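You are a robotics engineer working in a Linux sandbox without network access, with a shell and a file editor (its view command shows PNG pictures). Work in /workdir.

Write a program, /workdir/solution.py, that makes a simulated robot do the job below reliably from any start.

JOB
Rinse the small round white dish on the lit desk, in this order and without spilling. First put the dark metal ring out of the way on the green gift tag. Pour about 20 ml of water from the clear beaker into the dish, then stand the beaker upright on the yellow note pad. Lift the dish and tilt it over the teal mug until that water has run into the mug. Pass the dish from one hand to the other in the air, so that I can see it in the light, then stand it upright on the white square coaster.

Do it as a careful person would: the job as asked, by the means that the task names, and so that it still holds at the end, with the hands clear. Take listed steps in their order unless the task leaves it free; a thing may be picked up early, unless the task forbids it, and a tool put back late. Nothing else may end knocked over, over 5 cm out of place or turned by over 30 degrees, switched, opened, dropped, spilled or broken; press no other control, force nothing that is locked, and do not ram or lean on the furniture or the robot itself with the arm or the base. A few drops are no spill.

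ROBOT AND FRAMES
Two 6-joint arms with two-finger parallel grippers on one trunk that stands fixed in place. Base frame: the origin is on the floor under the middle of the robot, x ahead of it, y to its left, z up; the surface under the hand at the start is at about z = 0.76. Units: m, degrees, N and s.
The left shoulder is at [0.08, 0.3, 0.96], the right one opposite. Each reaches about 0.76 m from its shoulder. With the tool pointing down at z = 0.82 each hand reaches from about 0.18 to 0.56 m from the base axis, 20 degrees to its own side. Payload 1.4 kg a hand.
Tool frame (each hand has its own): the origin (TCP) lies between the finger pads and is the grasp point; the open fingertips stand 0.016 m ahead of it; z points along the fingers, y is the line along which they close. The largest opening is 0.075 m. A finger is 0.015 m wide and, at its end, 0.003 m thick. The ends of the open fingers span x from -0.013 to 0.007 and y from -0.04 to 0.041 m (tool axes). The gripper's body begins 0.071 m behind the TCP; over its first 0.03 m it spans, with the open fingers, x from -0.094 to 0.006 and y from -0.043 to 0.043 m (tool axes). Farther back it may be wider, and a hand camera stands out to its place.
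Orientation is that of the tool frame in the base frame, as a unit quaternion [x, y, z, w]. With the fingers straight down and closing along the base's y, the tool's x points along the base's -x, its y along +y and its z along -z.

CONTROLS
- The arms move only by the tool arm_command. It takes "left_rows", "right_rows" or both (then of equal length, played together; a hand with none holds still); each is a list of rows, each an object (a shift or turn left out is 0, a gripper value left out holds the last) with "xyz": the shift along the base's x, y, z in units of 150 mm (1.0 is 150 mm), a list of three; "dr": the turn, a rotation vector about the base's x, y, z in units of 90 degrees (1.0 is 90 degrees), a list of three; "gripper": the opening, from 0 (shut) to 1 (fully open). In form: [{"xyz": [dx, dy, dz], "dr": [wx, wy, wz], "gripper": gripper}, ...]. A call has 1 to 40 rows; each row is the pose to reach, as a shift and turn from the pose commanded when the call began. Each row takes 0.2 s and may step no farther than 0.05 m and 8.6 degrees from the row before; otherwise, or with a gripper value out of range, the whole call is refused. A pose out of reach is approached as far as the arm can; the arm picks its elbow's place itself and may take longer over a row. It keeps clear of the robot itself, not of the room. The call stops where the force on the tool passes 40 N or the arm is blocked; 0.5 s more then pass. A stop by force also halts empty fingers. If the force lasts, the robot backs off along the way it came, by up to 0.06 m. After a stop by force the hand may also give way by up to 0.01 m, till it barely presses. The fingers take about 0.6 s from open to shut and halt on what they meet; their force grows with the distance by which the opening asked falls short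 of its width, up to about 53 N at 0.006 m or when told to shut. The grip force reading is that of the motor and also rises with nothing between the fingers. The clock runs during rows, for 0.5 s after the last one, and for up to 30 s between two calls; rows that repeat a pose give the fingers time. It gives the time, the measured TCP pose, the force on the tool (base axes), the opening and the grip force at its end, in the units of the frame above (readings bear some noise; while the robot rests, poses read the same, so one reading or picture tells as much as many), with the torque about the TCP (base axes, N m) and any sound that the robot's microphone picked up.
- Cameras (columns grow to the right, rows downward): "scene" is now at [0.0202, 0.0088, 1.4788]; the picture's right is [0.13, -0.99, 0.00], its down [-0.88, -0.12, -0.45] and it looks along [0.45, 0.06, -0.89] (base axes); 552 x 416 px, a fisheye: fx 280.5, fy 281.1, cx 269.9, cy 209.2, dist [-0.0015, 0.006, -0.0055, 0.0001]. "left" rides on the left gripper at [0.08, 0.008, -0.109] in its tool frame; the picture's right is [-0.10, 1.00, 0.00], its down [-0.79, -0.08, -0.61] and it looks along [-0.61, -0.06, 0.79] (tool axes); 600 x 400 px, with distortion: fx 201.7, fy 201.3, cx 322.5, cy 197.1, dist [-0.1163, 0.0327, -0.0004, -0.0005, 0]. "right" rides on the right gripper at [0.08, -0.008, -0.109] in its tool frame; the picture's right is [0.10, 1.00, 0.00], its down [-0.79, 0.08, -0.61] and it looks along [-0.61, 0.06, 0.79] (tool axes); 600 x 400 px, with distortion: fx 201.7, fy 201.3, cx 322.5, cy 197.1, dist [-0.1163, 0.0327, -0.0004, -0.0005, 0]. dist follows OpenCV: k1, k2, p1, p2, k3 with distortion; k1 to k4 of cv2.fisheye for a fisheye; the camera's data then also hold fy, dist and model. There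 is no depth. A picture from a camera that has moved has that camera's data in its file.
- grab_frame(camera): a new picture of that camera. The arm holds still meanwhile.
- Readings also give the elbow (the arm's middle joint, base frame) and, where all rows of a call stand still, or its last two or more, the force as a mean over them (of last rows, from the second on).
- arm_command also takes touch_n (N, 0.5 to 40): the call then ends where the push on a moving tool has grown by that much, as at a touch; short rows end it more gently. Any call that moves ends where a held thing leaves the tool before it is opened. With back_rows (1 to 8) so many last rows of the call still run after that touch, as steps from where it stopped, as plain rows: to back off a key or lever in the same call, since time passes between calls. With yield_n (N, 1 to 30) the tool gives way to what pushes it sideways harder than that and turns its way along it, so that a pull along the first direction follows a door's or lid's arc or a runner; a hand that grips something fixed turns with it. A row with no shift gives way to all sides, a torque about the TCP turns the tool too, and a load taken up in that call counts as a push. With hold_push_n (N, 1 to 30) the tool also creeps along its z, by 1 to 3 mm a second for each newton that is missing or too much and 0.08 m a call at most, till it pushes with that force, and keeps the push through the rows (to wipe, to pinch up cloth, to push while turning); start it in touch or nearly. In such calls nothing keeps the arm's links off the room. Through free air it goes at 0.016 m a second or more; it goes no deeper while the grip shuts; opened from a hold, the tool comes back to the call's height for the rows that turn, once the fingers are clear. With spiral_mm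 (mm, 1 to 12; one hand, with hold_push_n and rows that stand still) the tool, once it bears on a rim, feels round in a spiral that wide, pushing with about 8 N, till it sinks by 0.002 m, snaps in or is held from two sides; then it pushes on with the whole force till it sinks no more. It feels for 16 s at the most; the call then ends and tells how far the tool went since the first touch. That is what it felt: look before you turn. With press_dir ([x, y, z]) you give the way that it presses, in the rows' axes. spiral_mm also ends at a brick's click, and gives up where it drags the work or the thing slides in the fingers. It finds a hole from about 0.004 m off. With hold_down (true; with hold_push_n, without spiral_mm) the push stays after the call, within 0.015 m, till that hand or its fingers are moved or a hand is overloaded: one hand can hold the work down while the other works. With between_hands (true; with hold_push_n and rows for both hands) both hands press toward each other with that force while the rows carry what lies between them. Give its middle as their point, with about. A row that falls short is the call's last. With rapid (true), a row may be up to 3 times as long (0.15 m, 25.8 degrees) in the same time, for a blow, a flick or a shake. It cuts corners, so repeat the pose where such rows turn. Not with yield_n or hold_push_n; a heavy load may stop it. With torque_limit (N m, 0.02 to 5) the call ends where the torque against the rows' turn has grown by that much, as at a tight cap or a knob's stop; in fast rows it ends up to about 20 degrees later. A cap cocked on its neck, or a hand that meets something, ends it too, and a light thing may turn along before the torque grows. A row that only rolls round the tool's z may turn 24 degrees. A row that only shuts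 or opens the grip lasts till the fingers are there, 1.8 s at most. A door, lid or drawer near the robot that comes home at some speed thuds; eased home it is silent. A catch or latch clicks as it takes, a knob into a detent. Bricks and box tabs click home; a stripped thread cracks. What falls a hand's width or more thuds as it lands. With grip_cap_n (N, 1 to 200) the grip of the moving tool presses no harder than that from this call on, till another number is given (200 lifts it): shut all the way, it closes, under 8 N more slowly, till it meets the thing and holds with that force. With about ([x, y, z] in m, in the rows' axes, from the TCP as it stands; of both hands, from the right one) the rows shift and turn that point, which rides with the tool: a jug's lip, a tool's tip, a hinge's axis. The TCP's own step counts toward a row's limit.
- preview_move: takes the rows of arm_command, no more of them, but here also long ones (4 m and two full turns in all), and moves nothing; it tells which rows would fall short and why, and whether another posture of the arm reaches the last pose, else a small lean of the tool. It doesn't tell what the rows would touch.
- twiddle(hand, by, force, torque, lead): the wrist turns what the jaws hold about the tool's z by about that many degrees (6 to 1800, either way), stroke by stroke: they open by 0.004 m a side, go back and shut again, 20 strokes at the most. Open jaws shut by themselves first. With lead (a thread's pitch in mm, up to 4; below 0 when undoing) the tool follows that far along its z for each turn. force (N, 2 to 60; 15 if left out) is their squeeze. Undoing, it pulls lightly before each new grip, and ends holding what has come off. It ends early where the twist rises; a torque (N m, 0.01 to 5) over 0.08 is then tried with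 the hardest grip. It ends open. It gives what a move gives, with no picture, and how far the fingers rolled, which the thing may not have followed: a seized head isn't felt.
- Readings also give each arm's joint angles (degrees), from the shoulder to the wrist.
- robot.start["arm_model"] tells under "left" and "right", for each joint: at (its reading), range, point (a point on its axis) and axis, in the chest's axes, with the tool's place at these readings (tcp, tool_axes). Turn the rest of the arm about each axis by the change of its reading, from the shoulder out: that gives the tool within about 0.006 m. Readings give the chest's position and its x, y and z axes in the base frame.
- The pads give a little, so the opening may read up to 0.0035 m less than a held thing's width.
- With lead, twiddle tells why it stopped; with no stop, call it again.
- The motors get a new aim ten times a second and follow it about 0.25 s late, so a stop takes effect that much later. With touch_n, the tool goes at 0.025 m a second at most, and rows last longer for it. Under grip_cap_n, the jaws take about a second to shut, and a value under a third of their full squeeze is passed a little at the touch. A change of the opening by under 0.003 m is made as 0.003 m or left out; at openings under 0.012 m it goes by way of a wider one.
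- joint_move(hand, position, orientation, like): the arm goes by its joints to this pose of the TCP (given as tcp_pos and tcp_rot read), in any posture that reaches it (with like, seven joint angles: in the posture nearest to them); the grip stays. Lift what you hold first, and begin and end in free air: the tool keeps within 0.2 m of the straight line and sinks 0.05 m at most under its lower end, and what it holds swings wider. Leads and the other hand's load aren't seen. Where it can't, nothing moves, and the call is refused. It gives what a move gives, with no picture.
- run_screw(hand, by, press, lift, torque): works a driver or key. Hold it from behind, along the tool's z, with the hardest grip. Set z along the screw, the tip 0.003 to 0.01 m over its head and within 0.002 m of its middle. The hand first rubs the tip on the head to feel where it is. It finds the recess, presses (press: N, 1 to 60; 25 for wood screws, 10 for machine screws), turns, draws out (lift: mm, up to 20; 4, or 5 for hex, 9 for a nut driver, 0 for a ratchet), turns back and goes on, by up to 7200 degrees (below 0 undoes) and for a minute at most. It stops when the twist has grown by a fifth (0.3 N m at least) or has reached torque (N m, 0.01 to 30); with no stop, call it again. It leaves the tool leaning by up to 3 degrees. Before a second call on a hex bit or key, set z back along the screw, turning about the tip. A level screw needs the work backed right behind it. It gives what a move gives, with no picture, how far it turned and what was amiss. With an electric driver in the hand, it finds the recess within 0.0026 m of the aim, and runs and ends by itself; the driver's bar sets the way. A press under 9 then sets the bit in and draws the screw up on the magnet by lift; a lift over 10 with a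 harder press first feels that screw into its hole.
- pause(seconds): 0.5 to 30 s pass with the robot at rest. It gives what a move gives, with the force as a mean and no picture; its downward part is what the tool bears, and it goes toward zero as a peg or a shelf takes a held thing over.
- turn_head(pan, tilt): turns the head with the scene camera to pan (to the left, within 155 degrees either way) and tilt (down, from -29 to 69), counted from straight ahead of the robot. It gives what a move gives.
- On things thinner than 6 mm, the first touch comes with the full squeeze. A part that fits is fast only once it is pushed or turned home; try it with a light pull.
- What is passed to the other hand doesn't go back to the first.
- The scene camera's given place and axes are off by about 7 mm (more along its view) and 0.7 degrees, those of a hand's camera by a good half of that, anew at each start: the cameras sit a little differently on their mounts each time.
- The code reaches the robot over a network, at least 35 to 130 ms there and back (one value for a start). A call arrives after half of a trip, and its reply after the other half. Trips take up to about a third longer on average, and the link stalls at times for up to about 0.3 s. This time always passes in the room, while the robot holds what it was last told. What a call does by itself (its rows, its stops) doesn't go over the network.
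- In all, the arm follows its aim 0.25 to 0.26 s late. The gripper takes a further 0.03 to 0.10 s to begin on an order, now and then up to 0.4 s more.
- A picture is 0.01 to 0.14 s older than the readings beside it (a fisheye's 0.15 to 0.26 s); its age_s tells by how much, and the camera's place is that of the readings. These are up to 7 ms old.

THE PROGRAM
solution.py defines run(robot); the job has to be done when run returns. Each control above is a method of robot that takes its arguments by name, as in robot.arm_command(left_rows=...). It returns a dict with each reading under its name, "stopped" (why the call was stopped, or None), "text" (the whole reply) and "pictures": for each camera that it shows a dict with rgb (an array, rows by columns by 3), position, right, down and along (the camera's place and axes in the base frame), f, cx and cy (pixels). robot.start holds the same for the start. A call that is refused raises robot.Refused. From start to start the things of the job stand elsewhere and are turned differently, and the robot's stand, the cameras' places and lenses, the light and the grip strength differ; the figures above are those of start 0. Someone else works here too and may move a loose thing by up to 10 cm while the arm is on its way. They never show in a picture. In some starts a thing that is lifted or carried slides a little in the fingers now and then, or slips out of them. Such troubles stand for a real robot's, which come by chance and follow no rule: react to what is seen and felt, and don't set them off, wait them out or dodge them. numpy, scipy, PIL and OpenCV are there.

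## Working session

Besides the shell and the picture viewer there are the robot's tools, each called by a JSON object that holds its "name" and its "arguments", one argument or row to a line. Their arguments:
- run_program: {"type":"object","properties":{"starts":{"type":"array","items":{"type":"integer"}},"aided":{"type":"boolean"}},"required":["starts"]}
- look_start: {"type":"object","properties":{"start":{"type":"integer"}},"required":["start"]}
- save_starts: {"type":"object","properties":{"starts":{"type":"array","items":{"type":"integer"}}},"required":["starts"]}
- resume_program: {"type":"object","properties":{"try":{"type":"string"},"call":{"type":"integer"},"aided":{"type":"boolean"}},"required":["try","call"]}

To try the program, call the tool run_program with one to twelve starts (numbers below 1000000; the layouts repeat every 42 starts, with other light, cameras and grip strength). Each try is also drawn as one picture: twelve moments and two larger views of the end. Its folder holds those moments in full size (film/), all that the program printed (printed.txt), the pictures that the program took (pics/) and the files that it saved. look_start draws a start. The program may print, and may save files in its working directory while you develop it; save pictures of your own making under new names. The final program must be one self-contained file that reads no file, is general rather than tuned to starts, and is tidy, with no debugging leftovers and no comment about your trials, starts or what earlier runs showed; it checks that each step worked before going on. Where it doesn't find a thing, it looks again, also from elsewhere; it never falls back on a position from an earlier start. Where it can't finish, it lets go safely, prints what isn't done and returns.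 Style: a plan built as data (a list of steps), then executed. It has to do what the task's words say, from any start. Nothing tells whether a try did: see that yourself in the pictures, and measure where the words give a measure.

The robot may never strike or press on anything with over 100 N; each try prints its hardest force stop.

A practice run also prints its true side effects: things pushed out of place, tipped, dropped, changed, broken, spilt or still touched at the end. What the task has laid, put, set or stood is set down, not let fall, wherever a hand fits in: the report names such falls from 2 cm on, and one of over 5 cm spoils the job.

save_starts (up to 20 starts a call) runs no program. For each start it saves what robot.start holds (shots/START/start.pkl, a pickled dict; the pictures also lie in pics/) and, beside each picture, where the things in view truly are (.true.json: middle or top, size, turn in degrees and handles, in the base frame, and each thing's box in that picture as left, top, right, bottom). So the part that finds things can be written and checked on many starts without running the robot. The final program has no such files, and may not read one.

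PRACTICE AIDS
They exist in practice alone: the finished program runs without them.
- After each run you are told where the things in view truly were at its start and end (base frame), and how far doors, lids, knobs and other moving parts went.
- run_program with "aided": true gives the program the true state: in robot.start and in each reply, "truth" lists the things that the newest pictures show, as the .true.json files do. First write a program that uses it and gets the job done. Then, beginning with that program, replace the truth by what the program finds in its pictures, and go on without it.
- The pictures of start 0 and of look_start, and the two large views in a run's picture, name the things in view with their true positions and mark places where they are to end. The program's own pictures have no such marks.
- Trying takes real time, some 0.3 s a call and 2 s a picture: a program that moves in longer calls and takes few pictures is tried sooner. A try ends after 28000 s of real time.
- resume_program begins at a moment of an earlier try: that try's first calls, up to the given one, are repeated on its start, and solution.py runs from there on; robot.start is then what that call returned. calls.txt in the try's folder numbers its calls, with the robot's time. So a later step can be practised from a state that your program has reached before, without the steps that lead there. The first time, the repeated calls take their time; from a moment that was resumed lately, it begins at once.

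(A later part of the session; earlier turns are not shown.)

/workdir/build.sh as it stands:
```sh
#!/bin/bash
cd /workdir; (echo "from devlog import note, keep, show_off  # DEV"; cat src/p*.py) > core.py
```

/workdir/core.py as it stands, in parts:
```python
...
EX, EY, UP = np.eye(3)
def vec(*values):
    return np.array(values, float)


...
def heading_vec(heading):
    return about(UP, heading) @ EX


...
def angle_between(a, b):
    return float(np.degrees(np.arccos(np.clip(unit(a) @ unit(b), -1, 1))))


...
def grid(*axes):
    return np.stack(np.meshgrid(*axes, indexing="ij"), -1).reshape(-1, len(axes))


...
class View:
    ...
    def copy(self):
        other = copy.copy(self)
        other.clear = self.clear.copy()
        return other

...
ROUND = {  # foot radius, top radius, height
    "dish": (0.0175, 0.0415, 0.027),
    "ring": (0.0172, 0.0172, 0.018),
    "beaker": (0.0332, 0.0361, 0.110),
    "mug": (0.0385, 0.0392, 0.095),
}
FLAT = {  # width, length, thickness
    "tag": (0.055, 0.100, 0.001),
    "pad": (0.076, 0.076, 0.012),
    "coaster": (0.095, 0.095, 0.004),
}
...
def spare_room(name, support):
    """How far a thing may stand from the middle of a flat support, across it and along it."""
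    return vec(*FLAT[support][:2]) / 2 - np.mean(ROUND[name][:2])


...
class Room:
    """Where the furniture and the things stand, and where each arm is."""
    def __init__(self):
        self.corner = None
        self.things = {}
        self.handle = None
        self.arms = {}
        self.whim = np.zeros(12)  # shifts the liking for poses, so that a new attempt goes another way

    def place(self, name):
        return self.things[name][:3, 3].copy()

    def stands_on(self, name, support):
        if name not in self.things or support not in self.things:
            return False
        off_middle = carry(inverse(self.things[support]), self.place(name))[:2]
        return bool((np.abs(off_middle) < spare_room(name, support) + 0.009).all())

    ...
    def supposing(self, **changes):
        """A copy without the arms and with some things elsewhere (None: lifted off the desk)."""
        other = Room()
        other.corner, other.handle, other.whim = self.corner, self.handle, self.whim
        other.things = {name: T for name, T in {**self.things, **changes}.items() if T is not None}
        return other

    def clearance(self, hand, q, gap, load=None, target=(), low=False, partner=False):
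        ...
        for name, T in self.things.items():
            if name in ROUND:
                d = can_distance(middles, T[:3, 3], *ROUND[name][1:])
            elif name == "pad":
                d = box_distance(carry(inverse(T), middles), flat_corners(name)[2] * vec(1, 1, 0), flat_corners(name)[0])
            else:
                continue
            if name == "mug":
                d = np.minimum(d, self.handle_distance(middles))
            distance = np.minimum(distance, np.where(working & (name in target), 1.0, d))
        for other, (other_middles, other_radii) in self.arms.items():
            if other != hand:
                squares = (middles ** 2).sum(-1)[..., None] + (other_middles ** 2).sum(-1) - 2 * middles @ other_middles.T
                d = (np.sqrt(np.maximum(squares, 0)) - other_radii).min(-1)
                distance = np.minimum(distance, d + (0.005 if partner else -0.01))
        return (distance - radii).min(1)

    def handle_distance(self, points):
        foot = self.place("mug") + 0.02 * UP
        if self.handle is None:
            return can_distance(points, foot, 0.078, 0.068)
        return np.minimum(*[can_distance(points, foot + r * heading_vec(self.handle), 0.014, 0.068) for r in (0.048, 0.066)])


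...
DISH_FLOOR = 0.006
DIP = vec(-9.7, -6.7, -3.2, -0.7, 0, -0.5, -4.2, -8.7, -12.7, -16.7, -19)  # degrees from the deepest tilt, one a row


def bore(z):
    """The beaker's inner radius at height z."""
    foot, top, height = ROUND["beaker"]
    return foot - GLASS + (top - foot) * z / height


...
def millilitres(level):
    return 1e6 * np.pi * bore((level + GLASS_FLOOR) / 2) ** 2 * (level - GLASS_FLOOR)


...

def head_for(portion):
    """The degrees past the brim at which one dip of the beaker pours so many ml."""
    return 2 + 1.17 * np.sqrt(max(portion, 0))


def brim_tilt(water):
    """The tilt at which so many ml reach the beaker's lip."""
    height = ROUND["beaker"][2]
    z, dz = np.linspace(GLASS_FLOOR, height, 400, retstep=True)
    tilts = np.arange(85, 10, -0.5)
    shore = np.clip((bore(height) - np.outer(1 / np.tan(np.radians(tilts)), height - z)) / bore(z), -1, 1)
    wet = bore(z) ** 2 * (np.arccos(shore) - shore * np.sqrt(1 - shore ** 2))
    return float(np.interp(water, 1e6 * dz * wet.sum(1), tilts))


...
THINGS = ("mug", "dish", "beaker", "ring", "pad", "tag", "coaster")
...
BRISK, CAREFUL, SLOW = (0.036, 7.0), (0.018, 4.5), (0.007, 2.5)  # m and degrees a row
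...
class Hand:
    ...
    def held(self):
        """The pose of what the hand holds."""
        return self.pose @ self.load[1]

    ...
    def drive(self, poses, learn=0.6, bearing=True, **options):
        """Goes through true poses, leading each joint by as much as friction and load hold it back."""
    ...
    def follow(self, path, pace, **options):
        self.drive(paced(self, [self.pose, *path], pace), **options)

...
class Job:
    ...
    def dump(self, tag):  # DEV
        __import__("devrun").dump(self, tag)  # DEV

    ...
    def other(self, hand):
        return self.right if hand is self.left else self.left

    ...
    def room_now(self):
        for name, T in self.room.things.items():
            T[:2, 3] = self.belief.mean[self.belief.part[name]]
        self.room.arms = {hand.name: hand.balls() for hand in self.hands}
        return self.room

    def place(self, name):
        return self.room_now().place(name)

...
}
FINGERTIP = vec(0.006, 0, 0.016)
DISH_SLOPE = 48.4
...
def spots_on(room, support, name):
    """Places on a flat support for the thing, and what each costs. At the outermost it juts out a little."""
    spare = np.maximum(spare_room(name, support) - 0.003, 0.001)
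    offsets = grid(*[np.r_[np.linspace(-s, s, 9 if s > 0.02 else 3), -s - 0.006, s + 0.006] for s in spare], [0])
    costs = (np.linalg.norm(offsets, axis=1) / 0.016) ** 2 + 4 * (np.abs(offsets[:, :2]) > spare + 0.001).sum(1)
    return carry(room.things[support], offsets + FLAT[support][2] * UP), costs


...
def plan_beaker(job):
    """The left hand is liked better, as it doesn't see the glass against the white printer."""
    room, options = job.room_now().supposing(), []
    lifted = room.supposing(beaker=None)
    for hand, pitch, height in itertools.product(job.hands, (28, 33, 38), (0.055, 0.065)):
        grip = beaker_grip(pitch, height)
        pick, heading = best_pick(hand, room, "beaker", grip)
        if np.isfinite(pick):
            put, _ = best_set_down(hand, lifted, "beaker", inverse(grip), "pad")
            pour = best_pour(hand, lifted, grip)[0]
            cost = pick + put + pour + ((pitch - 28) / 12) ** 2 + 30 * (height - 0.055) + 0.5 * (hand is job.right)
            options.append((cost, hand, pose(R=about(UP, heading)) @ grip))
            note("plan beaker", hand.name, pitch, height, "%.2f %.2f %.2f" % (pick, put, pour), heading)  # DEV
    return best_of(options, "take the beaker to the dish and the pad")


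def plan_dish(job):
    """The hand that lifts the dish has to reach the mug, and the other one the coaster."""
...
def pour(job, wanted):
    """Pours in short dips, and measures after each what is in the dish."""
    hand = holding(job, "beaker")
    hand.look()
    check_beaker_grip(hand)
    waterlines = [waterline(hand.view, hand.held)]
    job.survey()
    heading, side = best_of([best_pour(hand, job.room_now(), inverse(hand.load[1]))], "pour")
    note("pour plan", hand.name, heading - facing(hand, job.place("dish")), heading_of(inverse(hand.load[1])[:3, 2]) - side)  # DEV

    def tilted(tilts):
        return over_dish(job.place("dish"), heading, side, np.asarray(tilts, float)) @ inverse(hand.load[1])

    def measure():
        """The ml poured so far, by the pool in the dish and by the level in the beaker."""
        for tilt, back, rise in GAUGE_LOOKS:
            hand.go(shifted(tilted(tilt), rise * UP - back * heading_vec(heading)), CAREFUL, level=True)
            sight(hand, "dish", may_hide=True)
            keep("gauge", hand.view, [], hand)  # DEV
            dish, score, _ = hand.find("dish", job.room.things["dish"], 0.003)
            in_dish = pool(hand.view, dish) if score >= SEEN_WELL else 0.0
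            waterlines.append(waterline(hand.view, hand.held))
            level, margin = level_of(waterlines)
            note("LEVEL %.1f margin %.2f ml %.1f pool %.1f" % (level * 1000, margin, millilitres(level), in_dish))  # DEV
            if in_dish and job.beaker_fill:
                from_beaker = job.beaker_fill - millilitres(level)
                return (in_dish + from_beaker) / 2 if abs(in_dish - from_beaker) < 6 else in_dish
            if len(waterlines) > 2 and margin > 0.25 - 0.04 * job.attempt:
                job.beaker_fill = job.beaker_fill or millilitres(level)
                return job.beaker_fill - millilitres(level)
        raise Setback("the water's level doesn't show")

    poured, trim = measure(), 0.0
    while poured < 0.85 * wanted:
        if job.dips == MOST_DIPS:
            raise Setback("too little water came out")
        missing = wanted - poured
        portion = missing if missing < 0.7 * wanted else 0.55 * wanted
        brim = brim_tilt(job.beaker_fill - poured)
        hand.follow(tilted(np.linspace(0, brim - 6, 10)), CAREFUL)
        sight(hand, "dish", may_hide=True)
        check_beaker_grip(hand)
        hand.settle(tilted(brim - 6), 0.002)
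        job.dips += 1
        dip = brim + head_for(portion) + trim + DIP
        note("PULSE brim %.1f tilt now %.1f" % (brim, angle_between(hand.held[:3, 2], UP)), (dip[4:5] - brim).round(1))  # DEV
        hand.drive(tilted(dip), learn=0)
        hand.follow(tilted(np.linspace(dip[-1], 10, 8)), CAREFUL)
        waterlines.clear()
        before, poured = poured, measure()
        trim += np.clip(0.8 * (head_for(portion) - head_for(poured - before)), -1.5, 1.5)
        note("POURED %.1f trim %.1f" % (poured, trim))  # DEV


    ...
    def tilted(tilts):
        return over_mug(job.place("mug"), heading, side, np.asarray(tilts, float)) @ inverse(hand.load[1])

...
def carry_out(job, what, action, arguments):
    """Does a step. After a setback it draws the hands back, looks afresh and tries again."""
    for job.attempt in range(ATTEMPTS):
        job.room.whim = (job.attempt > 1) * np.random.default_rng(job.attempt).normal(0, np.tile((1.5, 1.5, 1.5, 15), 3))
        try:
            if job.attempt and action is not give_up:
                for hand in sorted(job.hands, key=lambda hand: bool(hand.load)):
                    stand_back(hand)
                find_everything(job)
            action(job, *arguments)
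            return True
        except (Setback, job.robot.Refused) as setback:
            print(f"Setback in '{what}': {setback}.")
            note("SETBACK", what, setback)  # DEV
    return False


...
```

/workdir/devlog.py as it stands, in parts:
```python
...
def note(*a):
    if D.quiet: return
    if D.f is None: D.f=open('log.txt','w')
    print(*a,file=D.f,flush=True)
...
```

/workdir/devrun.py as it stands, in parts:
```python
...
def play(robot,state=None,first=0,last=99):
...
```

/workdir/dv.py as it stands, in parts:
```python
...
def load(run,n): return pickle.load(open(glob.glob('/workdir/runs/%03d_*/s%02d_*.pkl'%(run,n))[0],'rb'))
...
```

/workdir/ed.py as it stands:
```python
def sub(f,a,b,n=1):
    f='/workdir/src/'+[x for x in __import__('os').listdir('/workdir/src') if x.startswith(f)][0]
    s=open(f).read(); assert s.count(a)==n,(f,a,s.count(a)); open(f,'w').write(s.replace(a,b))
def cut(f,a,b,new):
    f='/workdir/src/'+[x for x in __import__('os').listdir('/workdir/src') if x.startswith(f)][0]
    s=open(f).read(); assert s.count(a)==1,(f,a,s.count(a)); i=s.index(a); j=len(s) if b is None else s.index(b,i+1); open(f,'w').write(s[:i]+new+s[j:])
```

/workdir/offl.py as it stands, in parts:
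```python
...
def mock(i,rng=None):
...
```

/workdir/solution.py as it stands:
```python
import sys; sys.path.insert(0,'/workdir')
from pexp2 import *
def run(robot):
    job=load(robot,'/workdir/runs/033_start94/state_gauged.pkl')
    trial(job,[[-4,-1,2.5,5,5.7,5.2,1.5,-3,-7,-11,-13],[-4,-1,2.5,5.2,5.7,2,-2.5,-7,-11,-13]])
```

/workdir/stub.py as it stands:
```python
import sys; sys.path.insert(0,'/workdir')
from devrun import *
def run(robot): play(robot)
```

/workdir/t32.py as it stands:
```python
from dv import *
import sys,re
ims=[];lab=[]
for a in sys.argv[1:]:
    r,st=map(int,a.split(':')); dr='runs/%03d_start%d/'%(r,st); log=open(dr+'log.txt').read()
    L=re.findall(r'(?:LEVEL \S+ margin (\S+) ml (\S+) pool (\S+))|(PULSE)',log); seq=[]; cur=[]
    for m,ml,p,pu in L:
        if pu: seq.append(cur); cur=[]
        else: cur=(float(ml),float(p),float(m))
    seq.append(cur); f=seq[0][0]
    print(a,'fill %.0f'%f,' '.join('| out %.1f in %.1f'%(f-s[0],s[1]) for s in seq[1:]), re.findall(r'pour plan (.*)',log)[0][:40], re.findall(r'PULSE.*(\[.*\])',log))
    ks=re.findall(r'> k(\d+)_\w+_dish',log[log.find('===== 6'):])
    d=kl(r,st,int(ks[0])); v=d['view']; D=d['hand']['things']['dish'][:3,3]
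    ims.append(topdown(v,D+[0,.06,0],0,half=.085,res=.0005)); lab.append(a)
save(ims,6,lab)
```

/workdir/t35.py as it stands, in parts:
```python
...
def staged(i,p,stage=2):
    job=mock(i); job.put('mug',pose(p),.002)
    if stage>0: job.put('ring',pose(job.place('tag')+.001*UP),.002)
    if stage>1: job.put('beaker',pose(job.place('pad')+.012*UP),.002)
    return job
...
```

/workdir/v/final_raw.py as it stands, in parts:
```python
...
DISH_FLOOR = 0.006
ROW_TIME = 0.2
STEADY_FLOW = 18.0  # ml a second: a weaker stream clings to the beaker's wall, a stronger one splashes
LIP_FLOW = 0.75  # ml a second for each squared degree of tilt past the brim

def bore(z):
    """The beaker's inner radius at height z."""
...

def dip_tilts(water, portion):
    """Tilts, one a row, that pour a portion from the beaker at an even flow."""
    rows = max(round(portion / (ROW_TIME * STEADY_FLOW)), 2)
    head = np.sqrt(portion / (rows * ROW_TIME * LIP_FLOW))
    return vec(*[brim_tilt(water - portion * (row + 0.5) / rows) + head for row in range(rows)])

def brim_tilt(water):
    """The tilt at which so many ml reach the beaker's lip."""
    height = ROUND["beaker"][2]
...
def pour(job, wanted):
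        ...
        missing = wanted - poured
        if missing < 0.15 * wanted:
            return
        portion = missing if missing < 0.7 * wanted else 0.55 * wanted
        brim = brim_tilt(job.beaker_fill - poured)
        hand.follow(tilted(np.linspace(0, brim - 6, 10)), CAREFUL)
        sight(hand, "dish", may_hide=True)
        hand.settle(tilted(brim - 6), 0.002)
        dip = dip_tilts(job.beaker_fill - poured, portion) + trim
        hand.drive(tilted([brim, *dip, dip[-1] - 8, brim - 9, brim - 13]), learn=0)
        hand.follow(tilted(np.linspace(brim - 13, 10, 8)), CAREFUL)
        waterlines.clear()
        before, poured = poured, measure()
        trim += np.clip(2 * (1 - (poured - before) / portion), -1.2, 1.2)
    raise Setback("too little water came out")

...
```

```bash
cd /workdir && python - <<'E'
from ed import *
sub('p4','''        self.whim = np.zeros(12)  # shifts the liking for poses, so that a new attempt goes another way
''','''        self.whim = np.zeros(12)  # shifts the liking for poses, so that a new attempt goes another way
        self.leeway = 0.0  # how much closer to the mug, and farther out on a support, a late attempt may go
''')
sub('p4','spare_room(name, support) + 0.009)','spare_room(name, support) + 0.009 + self.leeway)')
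sub('p4','''        other = Room()
        other.corner, other.handle, other.whim = self.corner, self.handle, self.whim
''','''        other = copy.copy(self)
        other.arms = {}
''')
sub('p4','d = np.minimum(d, self.handle_distance(middles))','d = np.minimum(d, self.handle_distance(middles)) + self.leeway')
sub('p8','''    offsets = grid(*[np.r_[np.linspace(-s, s, 9 if s > 0.02 else 3), -s - 0.006, s + 0.006] for s in spare], [0])''',
'''    jut = 0.006 + room.leeway
    offsets = grid(*[np.r_[np.linspace(-s, s, 9 if s > 0.02 else 3), -s - jut, s + jut] for s in spare], [0])''')
sub('p8','''FINGERTIP = vec''','''BEAKER_GRIPS = (  # pitch, height and cost
    (28, 0.055, 0.0), (28, 0.065, 0.3), (33, 0.055, 0.2), (33, 0.065, 0.5), (38, 0.065, 1.0), (24, 0.065, 2.0), (20, 0.075, 4.0),
)
FINGERTIP = vec''')
sub('p8','for hand, pitch, height in itertools.product(job.hands, (28, 33, 38), (0.055, 0.065)):','for hand, (pitch, height, cost) in itertools.product(job.hands, BEAKER_GRIPS):')
sub('p8','''            cost = pick + put + pour + ((pitch - 28) / 12) ** 2 + 30 * (height - 0.055) + 0.5 * (hand is job.right)''','''            cost += pick + put + pour + 0.5 * (hand is job.right)''')
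sub('pa','''        try:
            if job.attempt and''','''        job.room.leeway = 0.005 * (job.attempt // 2)
        try:
            if job.attempt and''')
E
./build.sh; cat > t44.py <<'E'
from t35 import *
core.note=lambda *a:L.append(a)
part=int(sys.argv[1])
# stress: mug in front of the coaster, handle every way
rng=np.random.default_rng(5); n=0
for i in list(range(30))[part::2]:
    job=mock(i); r=job.room_now(); C=r.place('coaster'); D=r.place('dish')
    for k in range(2):
        for _ in range(300):
            p=C+rng.uniform(.095,.135)*heading_vec(rng.uniform(130,230)); hd=rng.uniform(0,360); rel=p-r.corner; hp=p+.06*heading_vec(hd)
            if rel[0]<.03 or rel[1]<.035 or (rel[0]>.15 and rel[1]<.08): continue
            if any(np.hypot(*(p-r.place(nm))[:2])<rad+.047 or np.hypot(*(hp-r.place(nm))[:2])<rad+.02 for nm in THINGS if nm not in('mug','ring') for rad in [ROUND[nm][1] if nm in ROUND else FLAT[nm][1]*.55]): continue
            if np.linalg.norm(p-r.place('mug'))<.1: break
        else: continue
        j=staged(i,p); j.room.handle=hd; out='%2d %s handle %3.0f'%(i,rel[:2].round(3),hd)
        for lee in(0,.005,.01):
            j.room.leeway=lee; L=[]; t=time.time()
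            try: h,g=plan_dish(j); out+=' | %s %s %.0fs'%(h.name,[a[0] for a in L if a[0].startswith('plan dish total')][0].split()[-1],time.time()-t); break
            except Setback: out+=' | FAIL'
        print(out,flush=True)
E
(OMP_NUM_THREADS=1 nohup python t44.py 0 > v/mc0.txt 2>&1 &) ; (OMP_NUM_THREADS=1 nohup python t44.py 1 > v/mc1.txt 2>&1 &); cp stub.py solution.py
```

```text
(no output)
```

{"name": "run_program", "arguments": {
  "starts": [91,94,93,106,110,84]
}}

```text
start 91: the program ran to its end; ended at 267 s after 141 calls; force stops 0; side effects: none; picture: runs/039_start91/film.png
truly, at the start (base frame, m): napkin ring middle [0.42, 0.03, 0.773], turned -90.0 degrees; gift tag middle [0.66, 0.087, 0.761], turned -87.0 degrees; water beaker middle [0.42, 0.17, 0.815], turned -90.0 degrees; pin dish middle [0.42, 0.03, 0.773], turned -90.0 degrees; note pad middle [0.546, 0.097, 0.766], turned 92.0 degrees; mug middle [0.447, -0.12, 0.807], turned 90.0 degrees; blank coaster middle [0.615, -0.105, 0.762], turned 13.0 degrees; bookplate middle [0.5, -0.4, 0.761], turned -94.0 degrees; copy paper stack middle [0.537, 0.36, 0.776], turned -90.0 degrees; desk light switch middle [0.588, -0.158, 0.866], slid to 0.012 (shut 0.0, open 0.012); stapler head middle [0.468, -0.54, 0.808], turned to -0.0 degrees (shut 0.0, open 12.0); stapler middle [0.47, -0.54, 0.78], turned -90.0 degrees; desk top drawer middle [0.547, 0.223, 0.663], slid to 0.0 (shut 0.0, open 0.368); printer test page button middle [0.63, 0.465, 0.912], slid to -0.0 (shut 0.0, open 0.002); printer power button middle [0.63, 0.495, 0.912], slid to -0.0 (shut 0.0, open 0.002); printer middle [0.611, 0.36, 0.834], turned -90.0 degrees
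truly, at the end (base frame, m): napkin ring middle [0.664, 0.088, 0.77], turned -94.0 degrees; gift tag middle [0.66, 0.087, 0.761], turned -87.0 degrees; water beaker middle [0.549, 0.095, 0.827], turned -68.0 degrees; pin dish middle [0.616, -0.104, 0.777], turned 160.0 degrees; note pad middle [0.546, 0.097, 0.766], turned 92.0 degrees; mug middle [0.447, -0.12, 0.807], turned 90.0 degrees; blank coaster middle [0.615, -0.105, 0.762], turned 13.0 degrees; stapler head middle [0.468, -0.54, 0.808], turned to -0.0 degrees (shut 0.0, open 12.0); bookplate middle [0.5, -0.4, 0.761], turned -94.0 degrees; copy paper stack middle [0.537, 0.36, 0.776], turned -90.0 degrees; stapler middle [0.47, -0.54, 0.78], turned -90.0 degrees; printer test page button middle [0.63, 0.465, 0.912], slid to -0.0 (shut 0.0, open 0.002); printer power button middle [0.63, 0.495, 0.912], slid to -0.0 (shut 0.0, open 0.002); hole punch lever middle [0.487, -0.67, 0.883], turned to -0.0 degrees (shut 0.0, open 32.0); hole punch ram middle [0.51, -0.67, 0.797], slid to -0.0 (shut 0.0, open 0.016); hole punch middle [0.5, -0.67, 0.791], turned -90.0 degrees
truly, parts that move: desk light switch slides from 0 (shut) to 12 (open) mm: 12 at the start, 12 to 12 on the way, 12 at the end; stapler head turns from 0 (shut) to 12 (open) degrees: -0 at the start, -0 to -0 on the way, -0 at the end; desk top drawer slides from 0 (shut) to 368 (open) mm: 0 at the start, 0 to 0 on the way, 0 at the end; printer test page button slides from 0 (shut) to 2 (open) mm: -0 at the start, -0 to -0 on the way, -0 at the end; printer power button slides from 0 (shut) to 2 (open) mm: -0 at the start, -0 to -0 on the way, -0 at the end; hole punch lever turns from 0 (shut) to 32 (open) degrees: -0 at the start, -0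 to -0 on the way, -0 at the end; hole punch ram slides from 0 (shut) to 16 (open) mm: -0 at the start, -0 to -0 on the way, -0 at the end; desk middle drawer slides from 0 (shut) to 368 (open) mm: 0 at the start, 0 to 0 on the way, 0 at the end

start 94: the program ran to its end; ended at 258 s after 139 calls; force stops 0; side effects: none; picture: runs/039_start94/film.png
truly, at the start (base frame, m): napkin ring middle [0.47, -0.02, 0.773], turned -90.0 degrees; gift tag middle [0.676, 0.054, 0.761], turned 160.0 degrees; water beaker middle [0.466, 0.072, 0.815], turned -94.0 degrees; pin dish middle [0.47, -0.02, 0.773], turned -90.0 degrees; note pad middle [0.588, 0.073, 0.766], turned -83.0 degrees; mug middle [0.456, -0.161, 0.807], turned 57.0 degrees; blank coaster middle [0.635, -0.109, 0.762], turned -63.0 degrees; copy paper stack middle [0.587, 0.31, 0.776], turned -90.0 degrees; bookplate middle [0.55, -0.45, 0.761], turned -94.0 degrees; desk light switch middle [0.638, -0.208, 0.866], slid to 0.012 (shut 0.0, open 0.012); printer power button middle [0.68, 0.445, 0.912], slid to -0.0 (shut 0.0, open 0.002); stapler head middle [0.518, -0.59, 0.808], turned to -0.0 degrees (shut 0.0, open 12.0); desk top drawer middle [0.597, 0.173, 0.663], slid to 0.0 (shut 0.0, open 0.368); stapler middle [0.52, -0.59, 0.78], turned -90.0 degrees; folded glasses middle [0.48, 0.61, 0.781], turned -140.0 degrees; printer middle [0.661, 0.31, 0.834], turned -90.0 degrees
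truly, at the end (base frame, m): napkin ring middle [0.68, 0.052, 0.77], turned -144.0 degrees; gift tag middle [0.676, 0.054, 0.761], turned 160.0 degrees; water beaker middle [0.593, 0.071, 0.827], turned -89.0 degrees; pin dish middle [0.632, -0.111, 0.777], turned 164.0 degrees; note pad middle [0.588, 0.073, 0.766], turned -83.0 degrees; mug middle [0.456, -0.161, 0.807], turned 57.0 degrees; blank coaster middle [0.635, -0.109, 0.762], turned -63.0 degrees; bookplate middle [0.55, -0.45, 0.761], turned -94.0 degrees; stapler head middle [0.518, -0.59, 0.808], turned to -0.0 degrees (shut 0.0, open 12.0); copy paper stack middle [0.587, 0.31, 0.776], turned -90.0 degrees; stapler middle [0.52, -0.59, 0.78], turned -90.0 degrees; printer test page button middle [0.68, 0.415, 0.912], slid to -0.0 (shut 0.0, open 0.002); desk light switch middle [0.638, -0.208, 0.866], slid to 0.012 (shut 0.0, open 0.012); printer power button middle [0.68, 0.445, 0.912], slid to -0.0 (shut 0.0, open 0.002); hole punch lever middle [0.537, -0.72, 0.883], turned to -0.0 degrees (shut 0.0, open 32.0)
truly, parts that move: desk light switch slides from 0 (shut) to 12 (open) mm: 12 at the start, 12 to 12 on the way, 12 at the end; printer power button slides from 0 (shut) to 2 (open) mm: -0 at the start, -0 to -0 on the way, -0 at the end; stapler head turns from 0 (shut) to 12 (open) degrees: -0 at the start, -0 to -0 on the way, -0 at the end; desk top drawer slides from 0 (shut) to 368 (open) mm: 0 at the start, 0 to 0 on the way, 0 at the end; computer power button slides from 0 (shut) to 2 (open) mm: -0 at the start, -0 to -0 on the way, -0 at the end; hole punch lever turns from 0 (shut) to 32 (open) degrees: -0 at the start, -0 to -0 on the way, -0 at the end; printer test page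 button slides from 0 (shut) to 2 (open) mm: -0 at the start, -0 to -0 on the way, -0 at the end; desk middle drawer slides from 0 (shut) to 368 (open) mm: 0 at the start, 0 to 0 on the way, 0 at the end

start 93: the program ran to its end; ended at 272 s after 140 calls; force stops 0; side effects: none; picture: runs/039_start93/film.png
truly, at the start (base frame, m): napkin ring middle [0.42, -0.02, 0.773], turned -90.0 degrees; gift tag middle [0.563, 0.012, 0.761], turned 110.0 degrees; water beaker middle [0.405, 0.078, 0.815], turned 5.0 degrees; pin dish middle [0.42, -0.02, 0.773], turned -90.0 degrees; note pad middle [0.515, 0.115, 0.766], turned -90.0 degrees; mug middle [0.451, -0.17, 0.807], turned 109.0 degrees; blank coaster middle [0.592, -0.087, 0.762], turned 5.0 degrees; copy paper stack middle [0.537, 0.31, 0.776], turned -90.0 degrees; desk light switch middle [0.588, -0.208, 0.866], slid to 0.012 (shut 0.0, open 0.012); bookplate middle [0.5, -0.45, 0.761], turned -94.0 degrees; printer power button middle [0.63, 0.445, 0.912], slid to -0.0 (shut 0.0, open 0.002); desk top drawer middle [0.547, 0.173, 0.663], slid to 0.0 (shut 0.0, open 0.368); printer middle [0.611, 0.31, 0.834], turned -90.0 degrees; stapler head middle [0.468, -0.59, 0.808], turned to -0.0 degrees (shut 0.0, open 12.0); stapler middle [0.47, -0.59, 0.78], turned -90.0 degrees; folded glasses middle [0.43, 0.61, 0.781], turned -140.0 degrees
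truly, at the end (base frame, m): napkin ring middle [0.568, 0.015, 0.77], turned -60.0 degrees; gift tag middle [0.563, 0.012, 0.761], turned 110.0 degrees; water beaker middle [0.518, 0.116, 0.827], turned 52.0 degrees; pin dish middle [0.592, -0.086, 0.777], turned 1.0 degrees; note pad middle [0.515, 0.115, 0.766], turned -90.0 degrees; mug middle [0.451, -0.17, 0.807], turned 109.0 degrees; blank coaster middle [0.592, -0.087, 0.762], turned 5.0 degrees; bookplate middle [0.5, -0.45, 0.761], turned -94.0 degrees; copy paper stack middle [0.537, 0.31, 0.776], turned -90.0 degrees; stapler head middle [0.468, -0.59, 0.808], turned to -0.0 degrees (shut 0.0, open 12.0); printer test page button middle [0.63, 0.415, 0.912], slid to -0.0 (shut 0.0, open 0.002); stapler middle [0.47, -0.59, 0.78], turned -90.0 degrees; printer power button middle [0.63, 0.445, 0.912], slid to -0.0 (shut 0.0, open 0.002); desk light switch middle [0.588, -0.208, 0.866], slid to 0.012 (shut 0.0, open 0.012); hole punch lever middle [0.487, -0.72, 0.883], turned to -0.0 degrees (shut 0.0, open 32.0); printer middle [0.611, 0.31, 0.834], turned -90.0 degrees
truly, parts that move: desk light switch slides from 0 (shut) to 12 (open) mm: 12 at the start, 12 to 12 on the way, 12 at the end; printer power button slides from 0 (shut) to 2 (open) mm: -0 at the start, -0 to -0 on the way, -0 at the end; desk top drawer slides from 0 (shut) to 368 (open) mm: 0 at the start, 0 to 0 on the way, 0 at the end; stapler head turns from 0 (shut) to 12 (open) degrees: -0 at the start, -0 to -0 on the way, -0 at the end; hole punch lever turns from 0 (shut) to 32 (open) degrees: -0 at the start, -0 to -0 on the way, -0 at the end; printer test page button slides from 0 (shut) to 2 (open) mm: -0 at the start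, -0 to -0 on the way, -0 at the end; hole punch ram slides from 0 (shut) to 16 (open) mm: -0 at the start, -0 to -0 on the way, -0 at the end; desk middle drawer slides from 0 (shut) to 368 (open) mm: 0 at the start, 0 to 0 on the way, 0 at the end

start 106: the program ran to its end; ended at 282 s after 151 calls; force stops 0; side effects: none; picture: runs/039_start106/film.png
truly, at the start (base frame, m): napkin ring middle [0.47, -0.02, 0.773], turned -90.0 degrees; gift tag middle [0.583, 0.051, 0.761], turned -31.0 degrees; water beaker middle [0.47, 0.12, 0.815], turned -90.0 degrees; pin dish middle [0.47, -0.02, 0.773], turned -90.0 degrees; note pad middle [0.708, 0.085, 0.766], turned -170.0 degrees; mug middle [0.476, -0.152, 0.807], turned 127.0 degrees; blank coaster middle [0.622, -0.066, 0.762], turned -82.0 degrees; copy paper stack middle [0.587, 0.31, 0.776], turned -90.0 degrees; bookplate middle [0.55, -0.45, 0.761], turned -94.0 degrees; desk light switch middle [0.638, -0.208, 0.866], slid to 0.012 (shut 0.0, open 0.012); printer test page button middle [0.68, 0.415, 0.912], slid to -0.0 (shut 0.0, open 0.002); printer power button middle [0.68, 0.445, 0.912], slid to -0.0 (shut 0.0, open 0.002); desk top drawer middle [0.597, 0.173, 0.663], slid to 0.0 (shut 0.0, open 0.368); stapler head middle [0.518, -0.59, 0.808], turned to -0.0 degrees (shut 0.0, open 12.0); stapler middle [0.52, -0.59, 0.78], turned -90.0 degrees; folded glasses middle [0.48, 0.61, 0.781], turned -140.0 degrees
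truly, at the end (base frame, m): napkin ring middle [0.592, 0.047, 0.77], turned -52.0 degrees; gift tag middle [0.583, 0.051, 0.761], turned -31.0 degrees; water beaker middle [0.711, 0.079, 0.827], turned -63.0 degrees; pin dish middle [0.624, -0.067, 0.777], turned 172.0 degrees; note pad middle [0.708, 0.085, 0.766], turned -169.0 degrees; mug middle [0.476, -0.152, 0.807], turned 127.0 degrees; blank coaster middle [0.622, -0.066, 0.762], turned -82.0 degrees; bookplate middle [0.55, -0.45, 0.761], turned -94.0 degrees; stapler head middle [0.518, -0.59, 0.808], turned to -0.0 degrees (shut 0.0, open 12.0); copy paper stack middle [0.587, 0.31, 0.776], turned -90.0 degrees; stapler middle [0.52, -0.59, 0.78], turned -90.0 degrees; printer test page button middle [0.68, 0.415, 0.912], slid to -0.0 (shut 0.0, open 0.002); printer power button middle [0.68, 0.445, 0.912], slid to -0.0 (shut 0.0, open 0.002); hole punch lever middle [0.537, -0.72, 0.883], turned to -0.0 degrees (shut 0.0, open 32.0)
truly, parts that move: desk light switch slides from 0 (shut) to 12 (open) mm: 12 at the start, 12 to 12 on the way, 12 at the end; printer test page button slides from 0 (shut) to 2 (open) mm: -0 at the start, -0 to -0 on the way, -0 at the end; printer power button slides from 0 (shut) to 2 (open) mm: -0 at the start, -0 to -0 on the way, -0 at the end; desk top drawer slides from 0 (shut) to 368 (open) mm: 0 at the start, 0 to 0 on the way, 0 at the end; stapler head turns from 0 (shut) to 12 (open) degrees: -0 at the start, -0 to -0 on the way, -0 at the end; computer power button slides from 0 (shut) to 2 (open) mm: -0 at the start, -0 to -0 on the way, -0 at the end; desk middle drawer slides from 0 (shut) to 368 (open) mm: 0 at the start, 0 to 0 on the way, 0 at the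 end; hole punch lever turns from 0 (shut) to 32 (open) degrees: -0 at the start, -0 to -0 on the way, -0 at the end

start 110: the program ran to its end; ended at 252 s after 141 calls; force stops 0; side effects: none; picture: runs/039_start110/film.png
truly, at the start (base frame, m): napkin ring middle [0.47, -0.02, 0.773], turned -90.0 degrees; gift tag middle [0.648, 0.031, 0.761], turned 5.0 degrees; water beaker middle [0.463, 0.088, 0.815], turned -18.0 degrees; pin dish middle [0.47, -0.02, 0.773], turned -90.0 degrees; note pad middle [0.565, 0.115, 0.766], turned -90.0 degrees; mug middle [0.51, -0.18, 0.807], turned 6.0 degrees; blank coaster middle [0.672, -0.096, 0.762], turned 113.0 degrees; copy paper stack middle [0.587, 0.31, 0.776], turned -90.0 degrees; bookplate middle [0.55, -0.45, 0.761], turned -94.0 degrees; desk light switch middle [0.638, -0.208, 0.866], slid to 0.012 (shut 0.0, open 0.012); stapler head middle [0.518, -0.59, 0.808], turned to -0.0 degrees (shut 0.0, open 12.0); desk top drawer middle [0.597, 0.173, 0.663], slid to 0.0 (shut 0.0, open 0.368); stapler middle [0.52, -0.59, 0.78], turned -90.0 degrees; folded glasses middle [0.48, 0.61, 0.781], turned -140.0 degrees; printer middle [0.661, 0.31, 0.834], turned -90.0 degrees; computer power button middle [0.538, 0.65, 0.874], slid to -0.0 (shut 0.0, open 0.002)
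truly, at the end (base frame, m): napkin ring middle [0.649, 0.032, 0.77], turned -86.0 degrees; gift tag middle [0.648, 0.031, 0.761], turned 5.0 degrees; water beaker middle [0.567, 0.116, 0.827], turned -4.0 degrees; pin dish middle [0.671, -0.099, 0.777], turned 162.0 degrees; note pad middle [0.565, 0.115, 0.766], turned -90.0 degrees; mug middle [0.51, -0.18, 0.807], turned 6.0 degrees; blank coaster middle [0.672, -0.096, 0.762], turned 113.0 degrees; bookplate middle [0.55, -0.45, 0.761], turned -94.0 degrees; stapler head middle [0.518, -0.59, 0.808], turned to -0.0 degrees (shut 0.0, open 12.0); copy paper stack middle [0.587, 0.31, 0.776], turned -90.0 degrees; stapler middle [0.52, -0.59, 0.78], turned -90.0 degrees; printer test page button middle [0.68, 0.415, 0.912], slid to -0.0 (shut 0.0, open 0.002); printer power button middle [0.68, 0.445, 0.912], slid to -0.0 (shut 0.0, open 0.002); hole punch lever middle [0.537, -0.72, 0.883], turned to -0.0 degrees (shut 0.0, open 32.0)
truly, parts that move: desk light switch slides from 0 (shut) to 12 (open) mm: 12 at the start, 12 to 12 on the way, 12 at the end; stapler head turns from 0 (shut) to 12 (open) degrees: -0 at the start, -0 to -0 on the way, -0 at the end; desk top drawer slides from 0 (shut) to 368 (open) mm: 0 at the start, 0 to 0 on the way, 0 at the end; computer power button slides from 0 (shut) to 2 (open) mm: -0 at the start, -0 to -0 on the way, -0 at the end; hole punch lever turns from 0 (shut) to 32 (open) degrees: -0 at the start, -0 to -0 on the way, -0 at the end; desk middle drawer slides from 0 (shut) to 368 (open) mm: 0 at the start, 0 to 0 on the way, 0 at the end; printer toner lid turns from 0 (shut) to 80 (open) degrees: -0 at the start, -0 to -0 on the way, -0 at the end; printer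 test page button slides from 0 (shut) to 2 (open) mm: -0 at the start, -0 to -0 on the way, -0 at the end

start 84: the program ran to its end; ended at 256 s after 140 calls; force stops 0; side effects: none; picture: runs/039_start84/film.png
truly, at the start (base frame, m): napkin ring middle [0.47, 0.03, 0.773], turned -90.0 degrees; gift tag middle [0.699, 0.128, 0.761], turned -168.0 degrees; water beaker middle [0.47, 0.17, 0.815], turned -90.0 degrees; pin dish middle [0.47, 0.03, 0.773], turned -90.0 degrees; note pad middle [0.565, 0.165, 0.766], turned -90.0 degrees; mug middle [0.477, -0.115, 0.807], turned 60.0 degrees; blank coaster middle [0.679, -0.014, 0.762], turned 77.0 degrees; bookplate middle [0.55, -0.4, 0.761], turned -94.0 degrees; copy paper stack middle [0.587, 0.36, 0.776], turned -90.0 degrees; stapler head middle [0.518, -0.54, 0.808], turned to -0.0 degrees (shut 0.0, open 12.0); desk light switch middle [0.638, -0.158, 0.866], slid to 0.012 (shut 0.0, open 0.012); stapler middle [0.52, -0.54, 0.78], turned -90.0 degrees; desk top drawer middle [0.597, 0.223, 0.663], slid to 0.0 (shut 0.0, open 0.368); printer test page button middle [0.68, 0.465, 0.912], slid to -0.0 (shut 0.0, open 0.002); printer power button middle [0.68, 0.495, 0.912], slid to -0.0 (shut 0.0, open 0.002); printer middle [0.661, 0.36, 0.834], turned -90.0 degrees
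truly, at the end (base frame, m): napkin ring middle [0.698, 0.121, 0.77], turned -52.0 degrees; gift tag middle [0.699, 0.128, 0.761], turned -168.0 degrees; water beaker middle [0.566, 0.166, 0.827], turned -105.0 degrees; pin dish middle [0.684, -0.014, 0.777], turned 169.0 degrees; note pad middle [0.565, 0.165, 0.766], turned -90.0 degrees; mug middle [0.477, -0.115, 0.807], turned 60.0 degrees; blank coaster middle [0.679, -0.014, 0.762], turned 77.0 degrees; stapler head middle [0.518, -0.54, 0.808], turned to -0.0 degrees (shut 0.0, open 12.0); bookplate middle [0.55, -0.4, 0.761], turned -94.0 degrees; copy paper stack middle [0.587, 0.36, 0.776], turned -90.0 degrees; stapler middle [0.52, -0.54, 0.78], turned -90.0 degrees; hole punch lever middle [0.537, -0.67, 0.883], turned to -0.0 degrees (shut 0.0, open 32.0); printer test page button middle [0.68, 0.465, 0.912], slid to -0.0 (shut 0.0, open 0.002); printer power button middle [0.68, 0.495, 0.912], slid to -0.0 (shut 0.0, open 0.002); hole punch ram middle [0.56, -0.67, 0.797], slid to -0.0 (shut 0.0, open 0.016); hole punch middle [0.55, -0.67, 0.791], turned -90.0 degrees
truly, parts that move: stapler head turns from 0 (shut) to 12 (open) degrees: -0 at the start, -0 to -0 on the way, -0 at the end; desk light switch slides from 0 (shut) to 12 (open) mm: 12 at the start, 12 to 12 on the way, 12 at the end; desk top drawer slides from 0 (shut) to 368 (open) mm: 0 at the start, 0 to 0 on the way, 0 at the end; printer test page button slides from 0 (shut) to 2 (open) mm: -0 at the start, -0 to -0 on the way, -0 at the end; printer power button slides from 0 (shut) to 2 (open) mm: -0 at the start, -0 to -0 on the way, -0 at the end; hole punch lever turns from 0 (shut) to 32 (open) degrees: -0 at the start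, -0 to -0 on the way, -0 at the end; desk middle drawer slides from 0 (shut) to 368 (open) mm: 0 at the start, 0 to 0 on the way, 0 at the end; hole punch ram slides from 0 (shut) to 16 (open) mm: -0 at the start, -0 to -0 on the way, -0 at the end
```

```bash
cd /workdir; python t32.py 39:91 39:94 39:93 39:106 39:110 39:84 | cut -c1-150; grep -hE "SETBACK|MOVED|SHORT|!!|RESYNC|^hidden|^moved" runs/039_*/log.txt | cut -c1-200; grep -E "plan beaker left|set down" runs/039_start106/log.txt | cut -c1-150; cat v/mc0.txt v/mc1.txt; pgrep -fa t44
```

```text
39:91 fill 114 | out 9.4 in 9.2 | out 20.6 in 19.0 left -70.0 50.00000000000001 ['[5.9]', '[6.1]']
39:94 fill 147 | out 9.4 in 8.8 | out 21.1 in 19.0 left -70.0 50.0 ['[5.9]', '[6.1]']
39:93 fill 159 | out 12.4 in 10.8 | out 22.9 in 21.1 left -49.99999999999999 50.0 ['[5.9]', '[5.3]']
39:106 fill 150 | out 9.8 in 7.4 | out 13.1 in 18.5 | out 15.1 in 24.5 left -80.0 50.0 ['[5.9]', '[6.3]', '[5.4]']
39:110 fill 149 | out 12.4 in 10.0 | out 19.6 in 18.0 left -60.00000000000001 49.9999999999999 ['[5.9]', '[5.4]']
39:84 fill 145 | out 9.1 in 8.8 | out 21.0 in 21.7 left -60.00000000000001 50.0 ['[5.9]', '[6.2]']
set down ring [ 0.0062 -0.0038  0.001 ] 0.0 (array([[ 29.6232,  56.7068,  69.5094,  17.7861, 109.8024,  29.3551]]), array([39.5094]))
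plan beaker left 28 0.055 2.01 5.89 0.06 -12.080317274144946
plan beaker left 28 0.065 1.23 5.87 0.06 -12.080317274144946
plan beaker left 33 0.055 2.26 10.90 0.06 -22.080317274144946
plan beaker left 33 0.065 1.76 11.73 0.09 -22.080317274144946
plan beaker left 38 0.065 2.30 21.73 0.36 -22.080317274144946
plan beaker left 24 0.065 0.91 4.64 0.06 -7.080317274144946
plan beaker left 20 0.075 0.70 4.68 0.06 -2.080317274144946
set down beaker [-0.0008 -0.0011  0.012 ] 0.0 (array([[ 25.3202,  71.6004,  40.5001,  12.928 , 126.0868,  25.4498]]), array([9.7832]))
set down beaker [ 0.0003 -0.0071  0.012 ] 0.0 (array([[ 24.6436,  70.8994,  42.2149,   8.9573, 120.8498,  20.5513]]), array([11.6247]))
set down dish [0.    0.    0.004] 0.0 (array([[ 32.3981,  54.1363,  86.9962,   0.5915, 111.2768, -78.8275]]), array([39.1725]))
 2 [0.178 0.107] handle 166 | right 5.56 22s
 2 [0.184 0.124] handle 178 | right 6.76 28s
 4 [0.15  0.098] handle  82 | right 4.91 30s
 4 [0.151 0.091] handle   0 | left 3.65 20s
 6 [0.165 0.096] handle 120 | right 5.01 17s
 6 [0.149 0.129] handle  57 | right 7.65 29s
 8 [0.168 0.092] handle 316 | right 2.89 16s
 8 [0.16 0.12] handle 263 | right 3.08 19s
10 [0.137 0.103] handle 198 | right 4.18 20s
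10 [0.131 0.108] handle 193 | right 4.29 19s
12 [0.131 0.065] handle 159 | right 1.77 10s
12 [0.104 0.104] handle 260 | right 2.13 10s
16 [0.129 0.103] handle 213 | right 2.54 17s
16 [0.111 0.103] handle 240 | right 2.51 20s
18 [0.115 0.104] handle 282 | right 3.39 18s
18 [0.092 0.11 ] handle 324 | right 3.96 32s
20 [0.111 0.089] handle  92 | right 3.82 28s
20 [0.087 0.083] handle 203 | right 3.42 12s
22 [0.124 0.134] handle 211 | right 1.86 18s
22 [0.131 0.09 ] handle 250 | right 1.77 7s
26 [0.154 0.121] handle 221 | right 4.46 19s
26 [0.169 0.13 ] handle  59 | right 7.48 31s
28 [0.14  0.129] handle 225 | right 2.92 11s
28 [0.149 0.095] handle 266 | right 2.31 8s
 1 [0.084 0.123] handle 186 | left 3.37 11s
 1 [0.117 0.105] handle 323 | left 3.10 12s
 5 [0.159 0.142] handle 166 | right 11.10 40s
 5 [0.17  0.088] handle 263 | left 7.53 31s
 7 [0.16  0.087] handle 166 | right 4.63 24s
 7 [0.148 0.131] handle 298 | right 7.34 48s
 9 [0.127 0.103] handle  82 | right 2.33 14s
 9 [0.13  0.104] handle 214 | right 2.17 11s
11 [0.116 0.147] handle 244 | left 2.85 11s
11 [0.12  0.149] handle  67 | left 5.94 18s
13 [0.172 0.132] handle 234 | right 2.94 20s
13 [0.149 0.109] handle  70 | right 2.81 21s
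15 [0.081 0.131] handle 303 | left 3.46 14s
15 [0.086 0.126] handle 281 | left 3.46 12s
17 [0.101 0.108] handle  69 | right 6.27 33s
17 [0.131 0.041] handle 268 | right 4.01 8s
21 [0.155 0.099] handle 343 | left 2.83 13s
21 [0.114 0.144] handle 219 | right 5.26 15s
25 [0.176 0.157] handle  59 | right 6.25 36s
25 [0.159 0.15 ] handle 225 | right 6.25 26s
27 [0.233 0.134] handle 293 | left 4.47 15s
27 [0.217 0.131] handle 347 | left 4.40 14s
29 [0.186 0.087] handle 124 | right 10.20 9s
```

View /workdir/v/m.png

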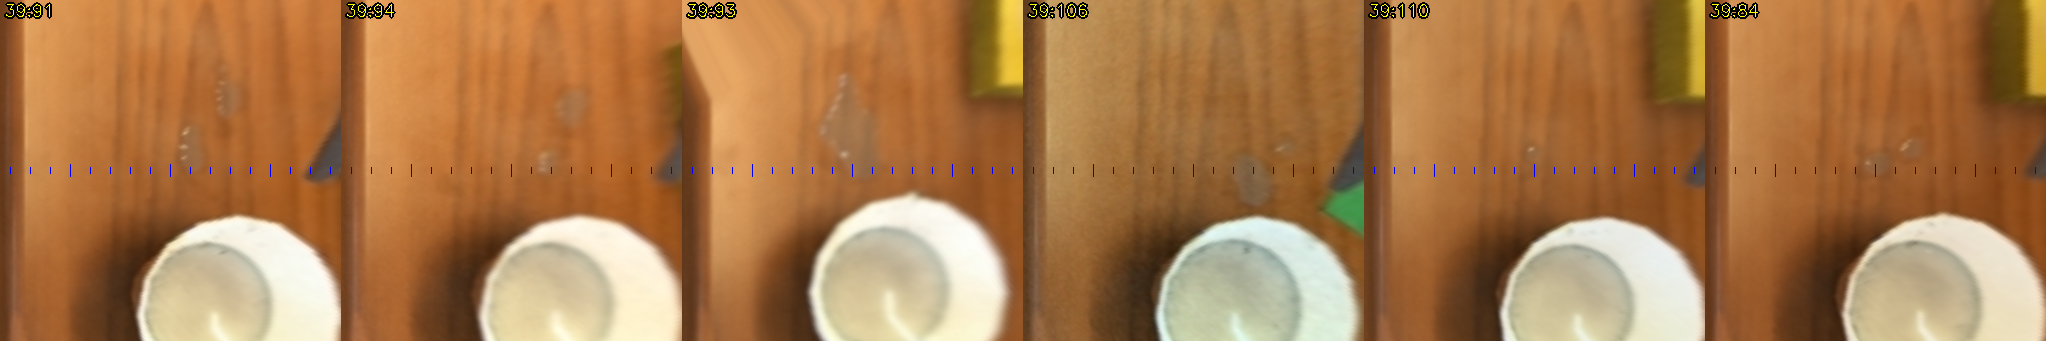

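```bash
cd /workdir && python - <<'E'
from ed import *
cut('p5','DIP = vec(','\n\ndef bore(','''ROW_TIME = 0.2
STEADY_FLOW = 18.0  # ml a second; a weak stream clings to the beaker's wall
LIP_HOLD = 1.0  # degrees of tilt past the brim before any water runs
LIP_FLOW = 1.15  # ml a second for each squared degree of tilt beyond that
''')
cut('p5','def head_for(','def brim_tilt(','''def dip_tilts(water, portion):
    """Tilts, one a row, that pour a portion from the beaker at an even flow."""
    rows = max(round(portion / (ROW_TIME * STEADY_FLOW)), 2)
    head = LIP_HOLD + np.sqrt(portion / (rows * ROW_TIME * LIP_FLOW))
    return vec(*[brim_tilt(water - portion * (row + 0.5) / rows) + head for row in range(rows)])


''')
cut('p9','        dip = brim + head_for(','        waterlines.clear()','''        dip = dip_tilts(job.beaker_fill - poured, portion) + trim
        note("PULSE brim %.1f tilt now %.1f" % (brim, angle_between(hand.held[:3, 2], UP)), (dip - brim).round(1))  # DEV
        hand.drive(tilted([brim, *dip, dip[-1] - 8, brim - 9, brim - 13]), learn=0)
        hand.follow(tilted(np.linspace(brim - 13, 10, 8)), CAREFUL)
''')
sub('p9','trim += np.clip(0.8 * (head_for(portion) - head_for(poured - before)), -1.5, 1.5)','trim += np.clip((portion - (poured - before)) / 6, -1.5, 1.5)')
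sub('p9','''        missing = wanted - poured
        portion = missing if missing < 0.7 * wanted else 0.55 * wanted
''','''        portion = min(wanted - poured, 0.9 * wanted)
''')
sub('p9','while poured < 0.85 * wanted:','while poured < 0.86 * wanted:')
sub('p9','''                from_beaker = job.beaker_fill - millilitres(level)
                return (in_dish + from_beaker) / 2 if abs(in_dish - from_beaker) < 6 else in_dish''','''                more = job.beaker_fill - millilitres(level) - in_dish
                return in_dish + np.clip(more / 2, -1, 1) * (abs(more) < 5)''')
sub('p9','"""Pours in short dips, and measures after each what is in the dish."""','"""Pours nearly all in one brisk dip, measures what is in the dish, and tops it up if need be."""')
E
./build.sh && cp stub.py solution.py && python -c "
import core
for p in (18,10,6,3): print(p,(core.dip_tilts(140,p)-core.brim_tilt(140)).round(1))"; cat > solution.py <<'E'
import sys; sys.path.insert(0,'/workdir')
from devrun import *
def run(robot):
    job=pickle.load(open('/workdir/runs/032_start91/state_5.pkl','rb')); job.room.leeway=0.0; pickle.dump(job,open('s.pkl','wb'))
    play(robot,'s.pkl',6)
E
```

```text
18 [5.2 5.7 6.2 6.8 7.3]
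10 [5.  5.5 6. ]
6 [4.8 5.3]
3 [3.7 3.9]
```

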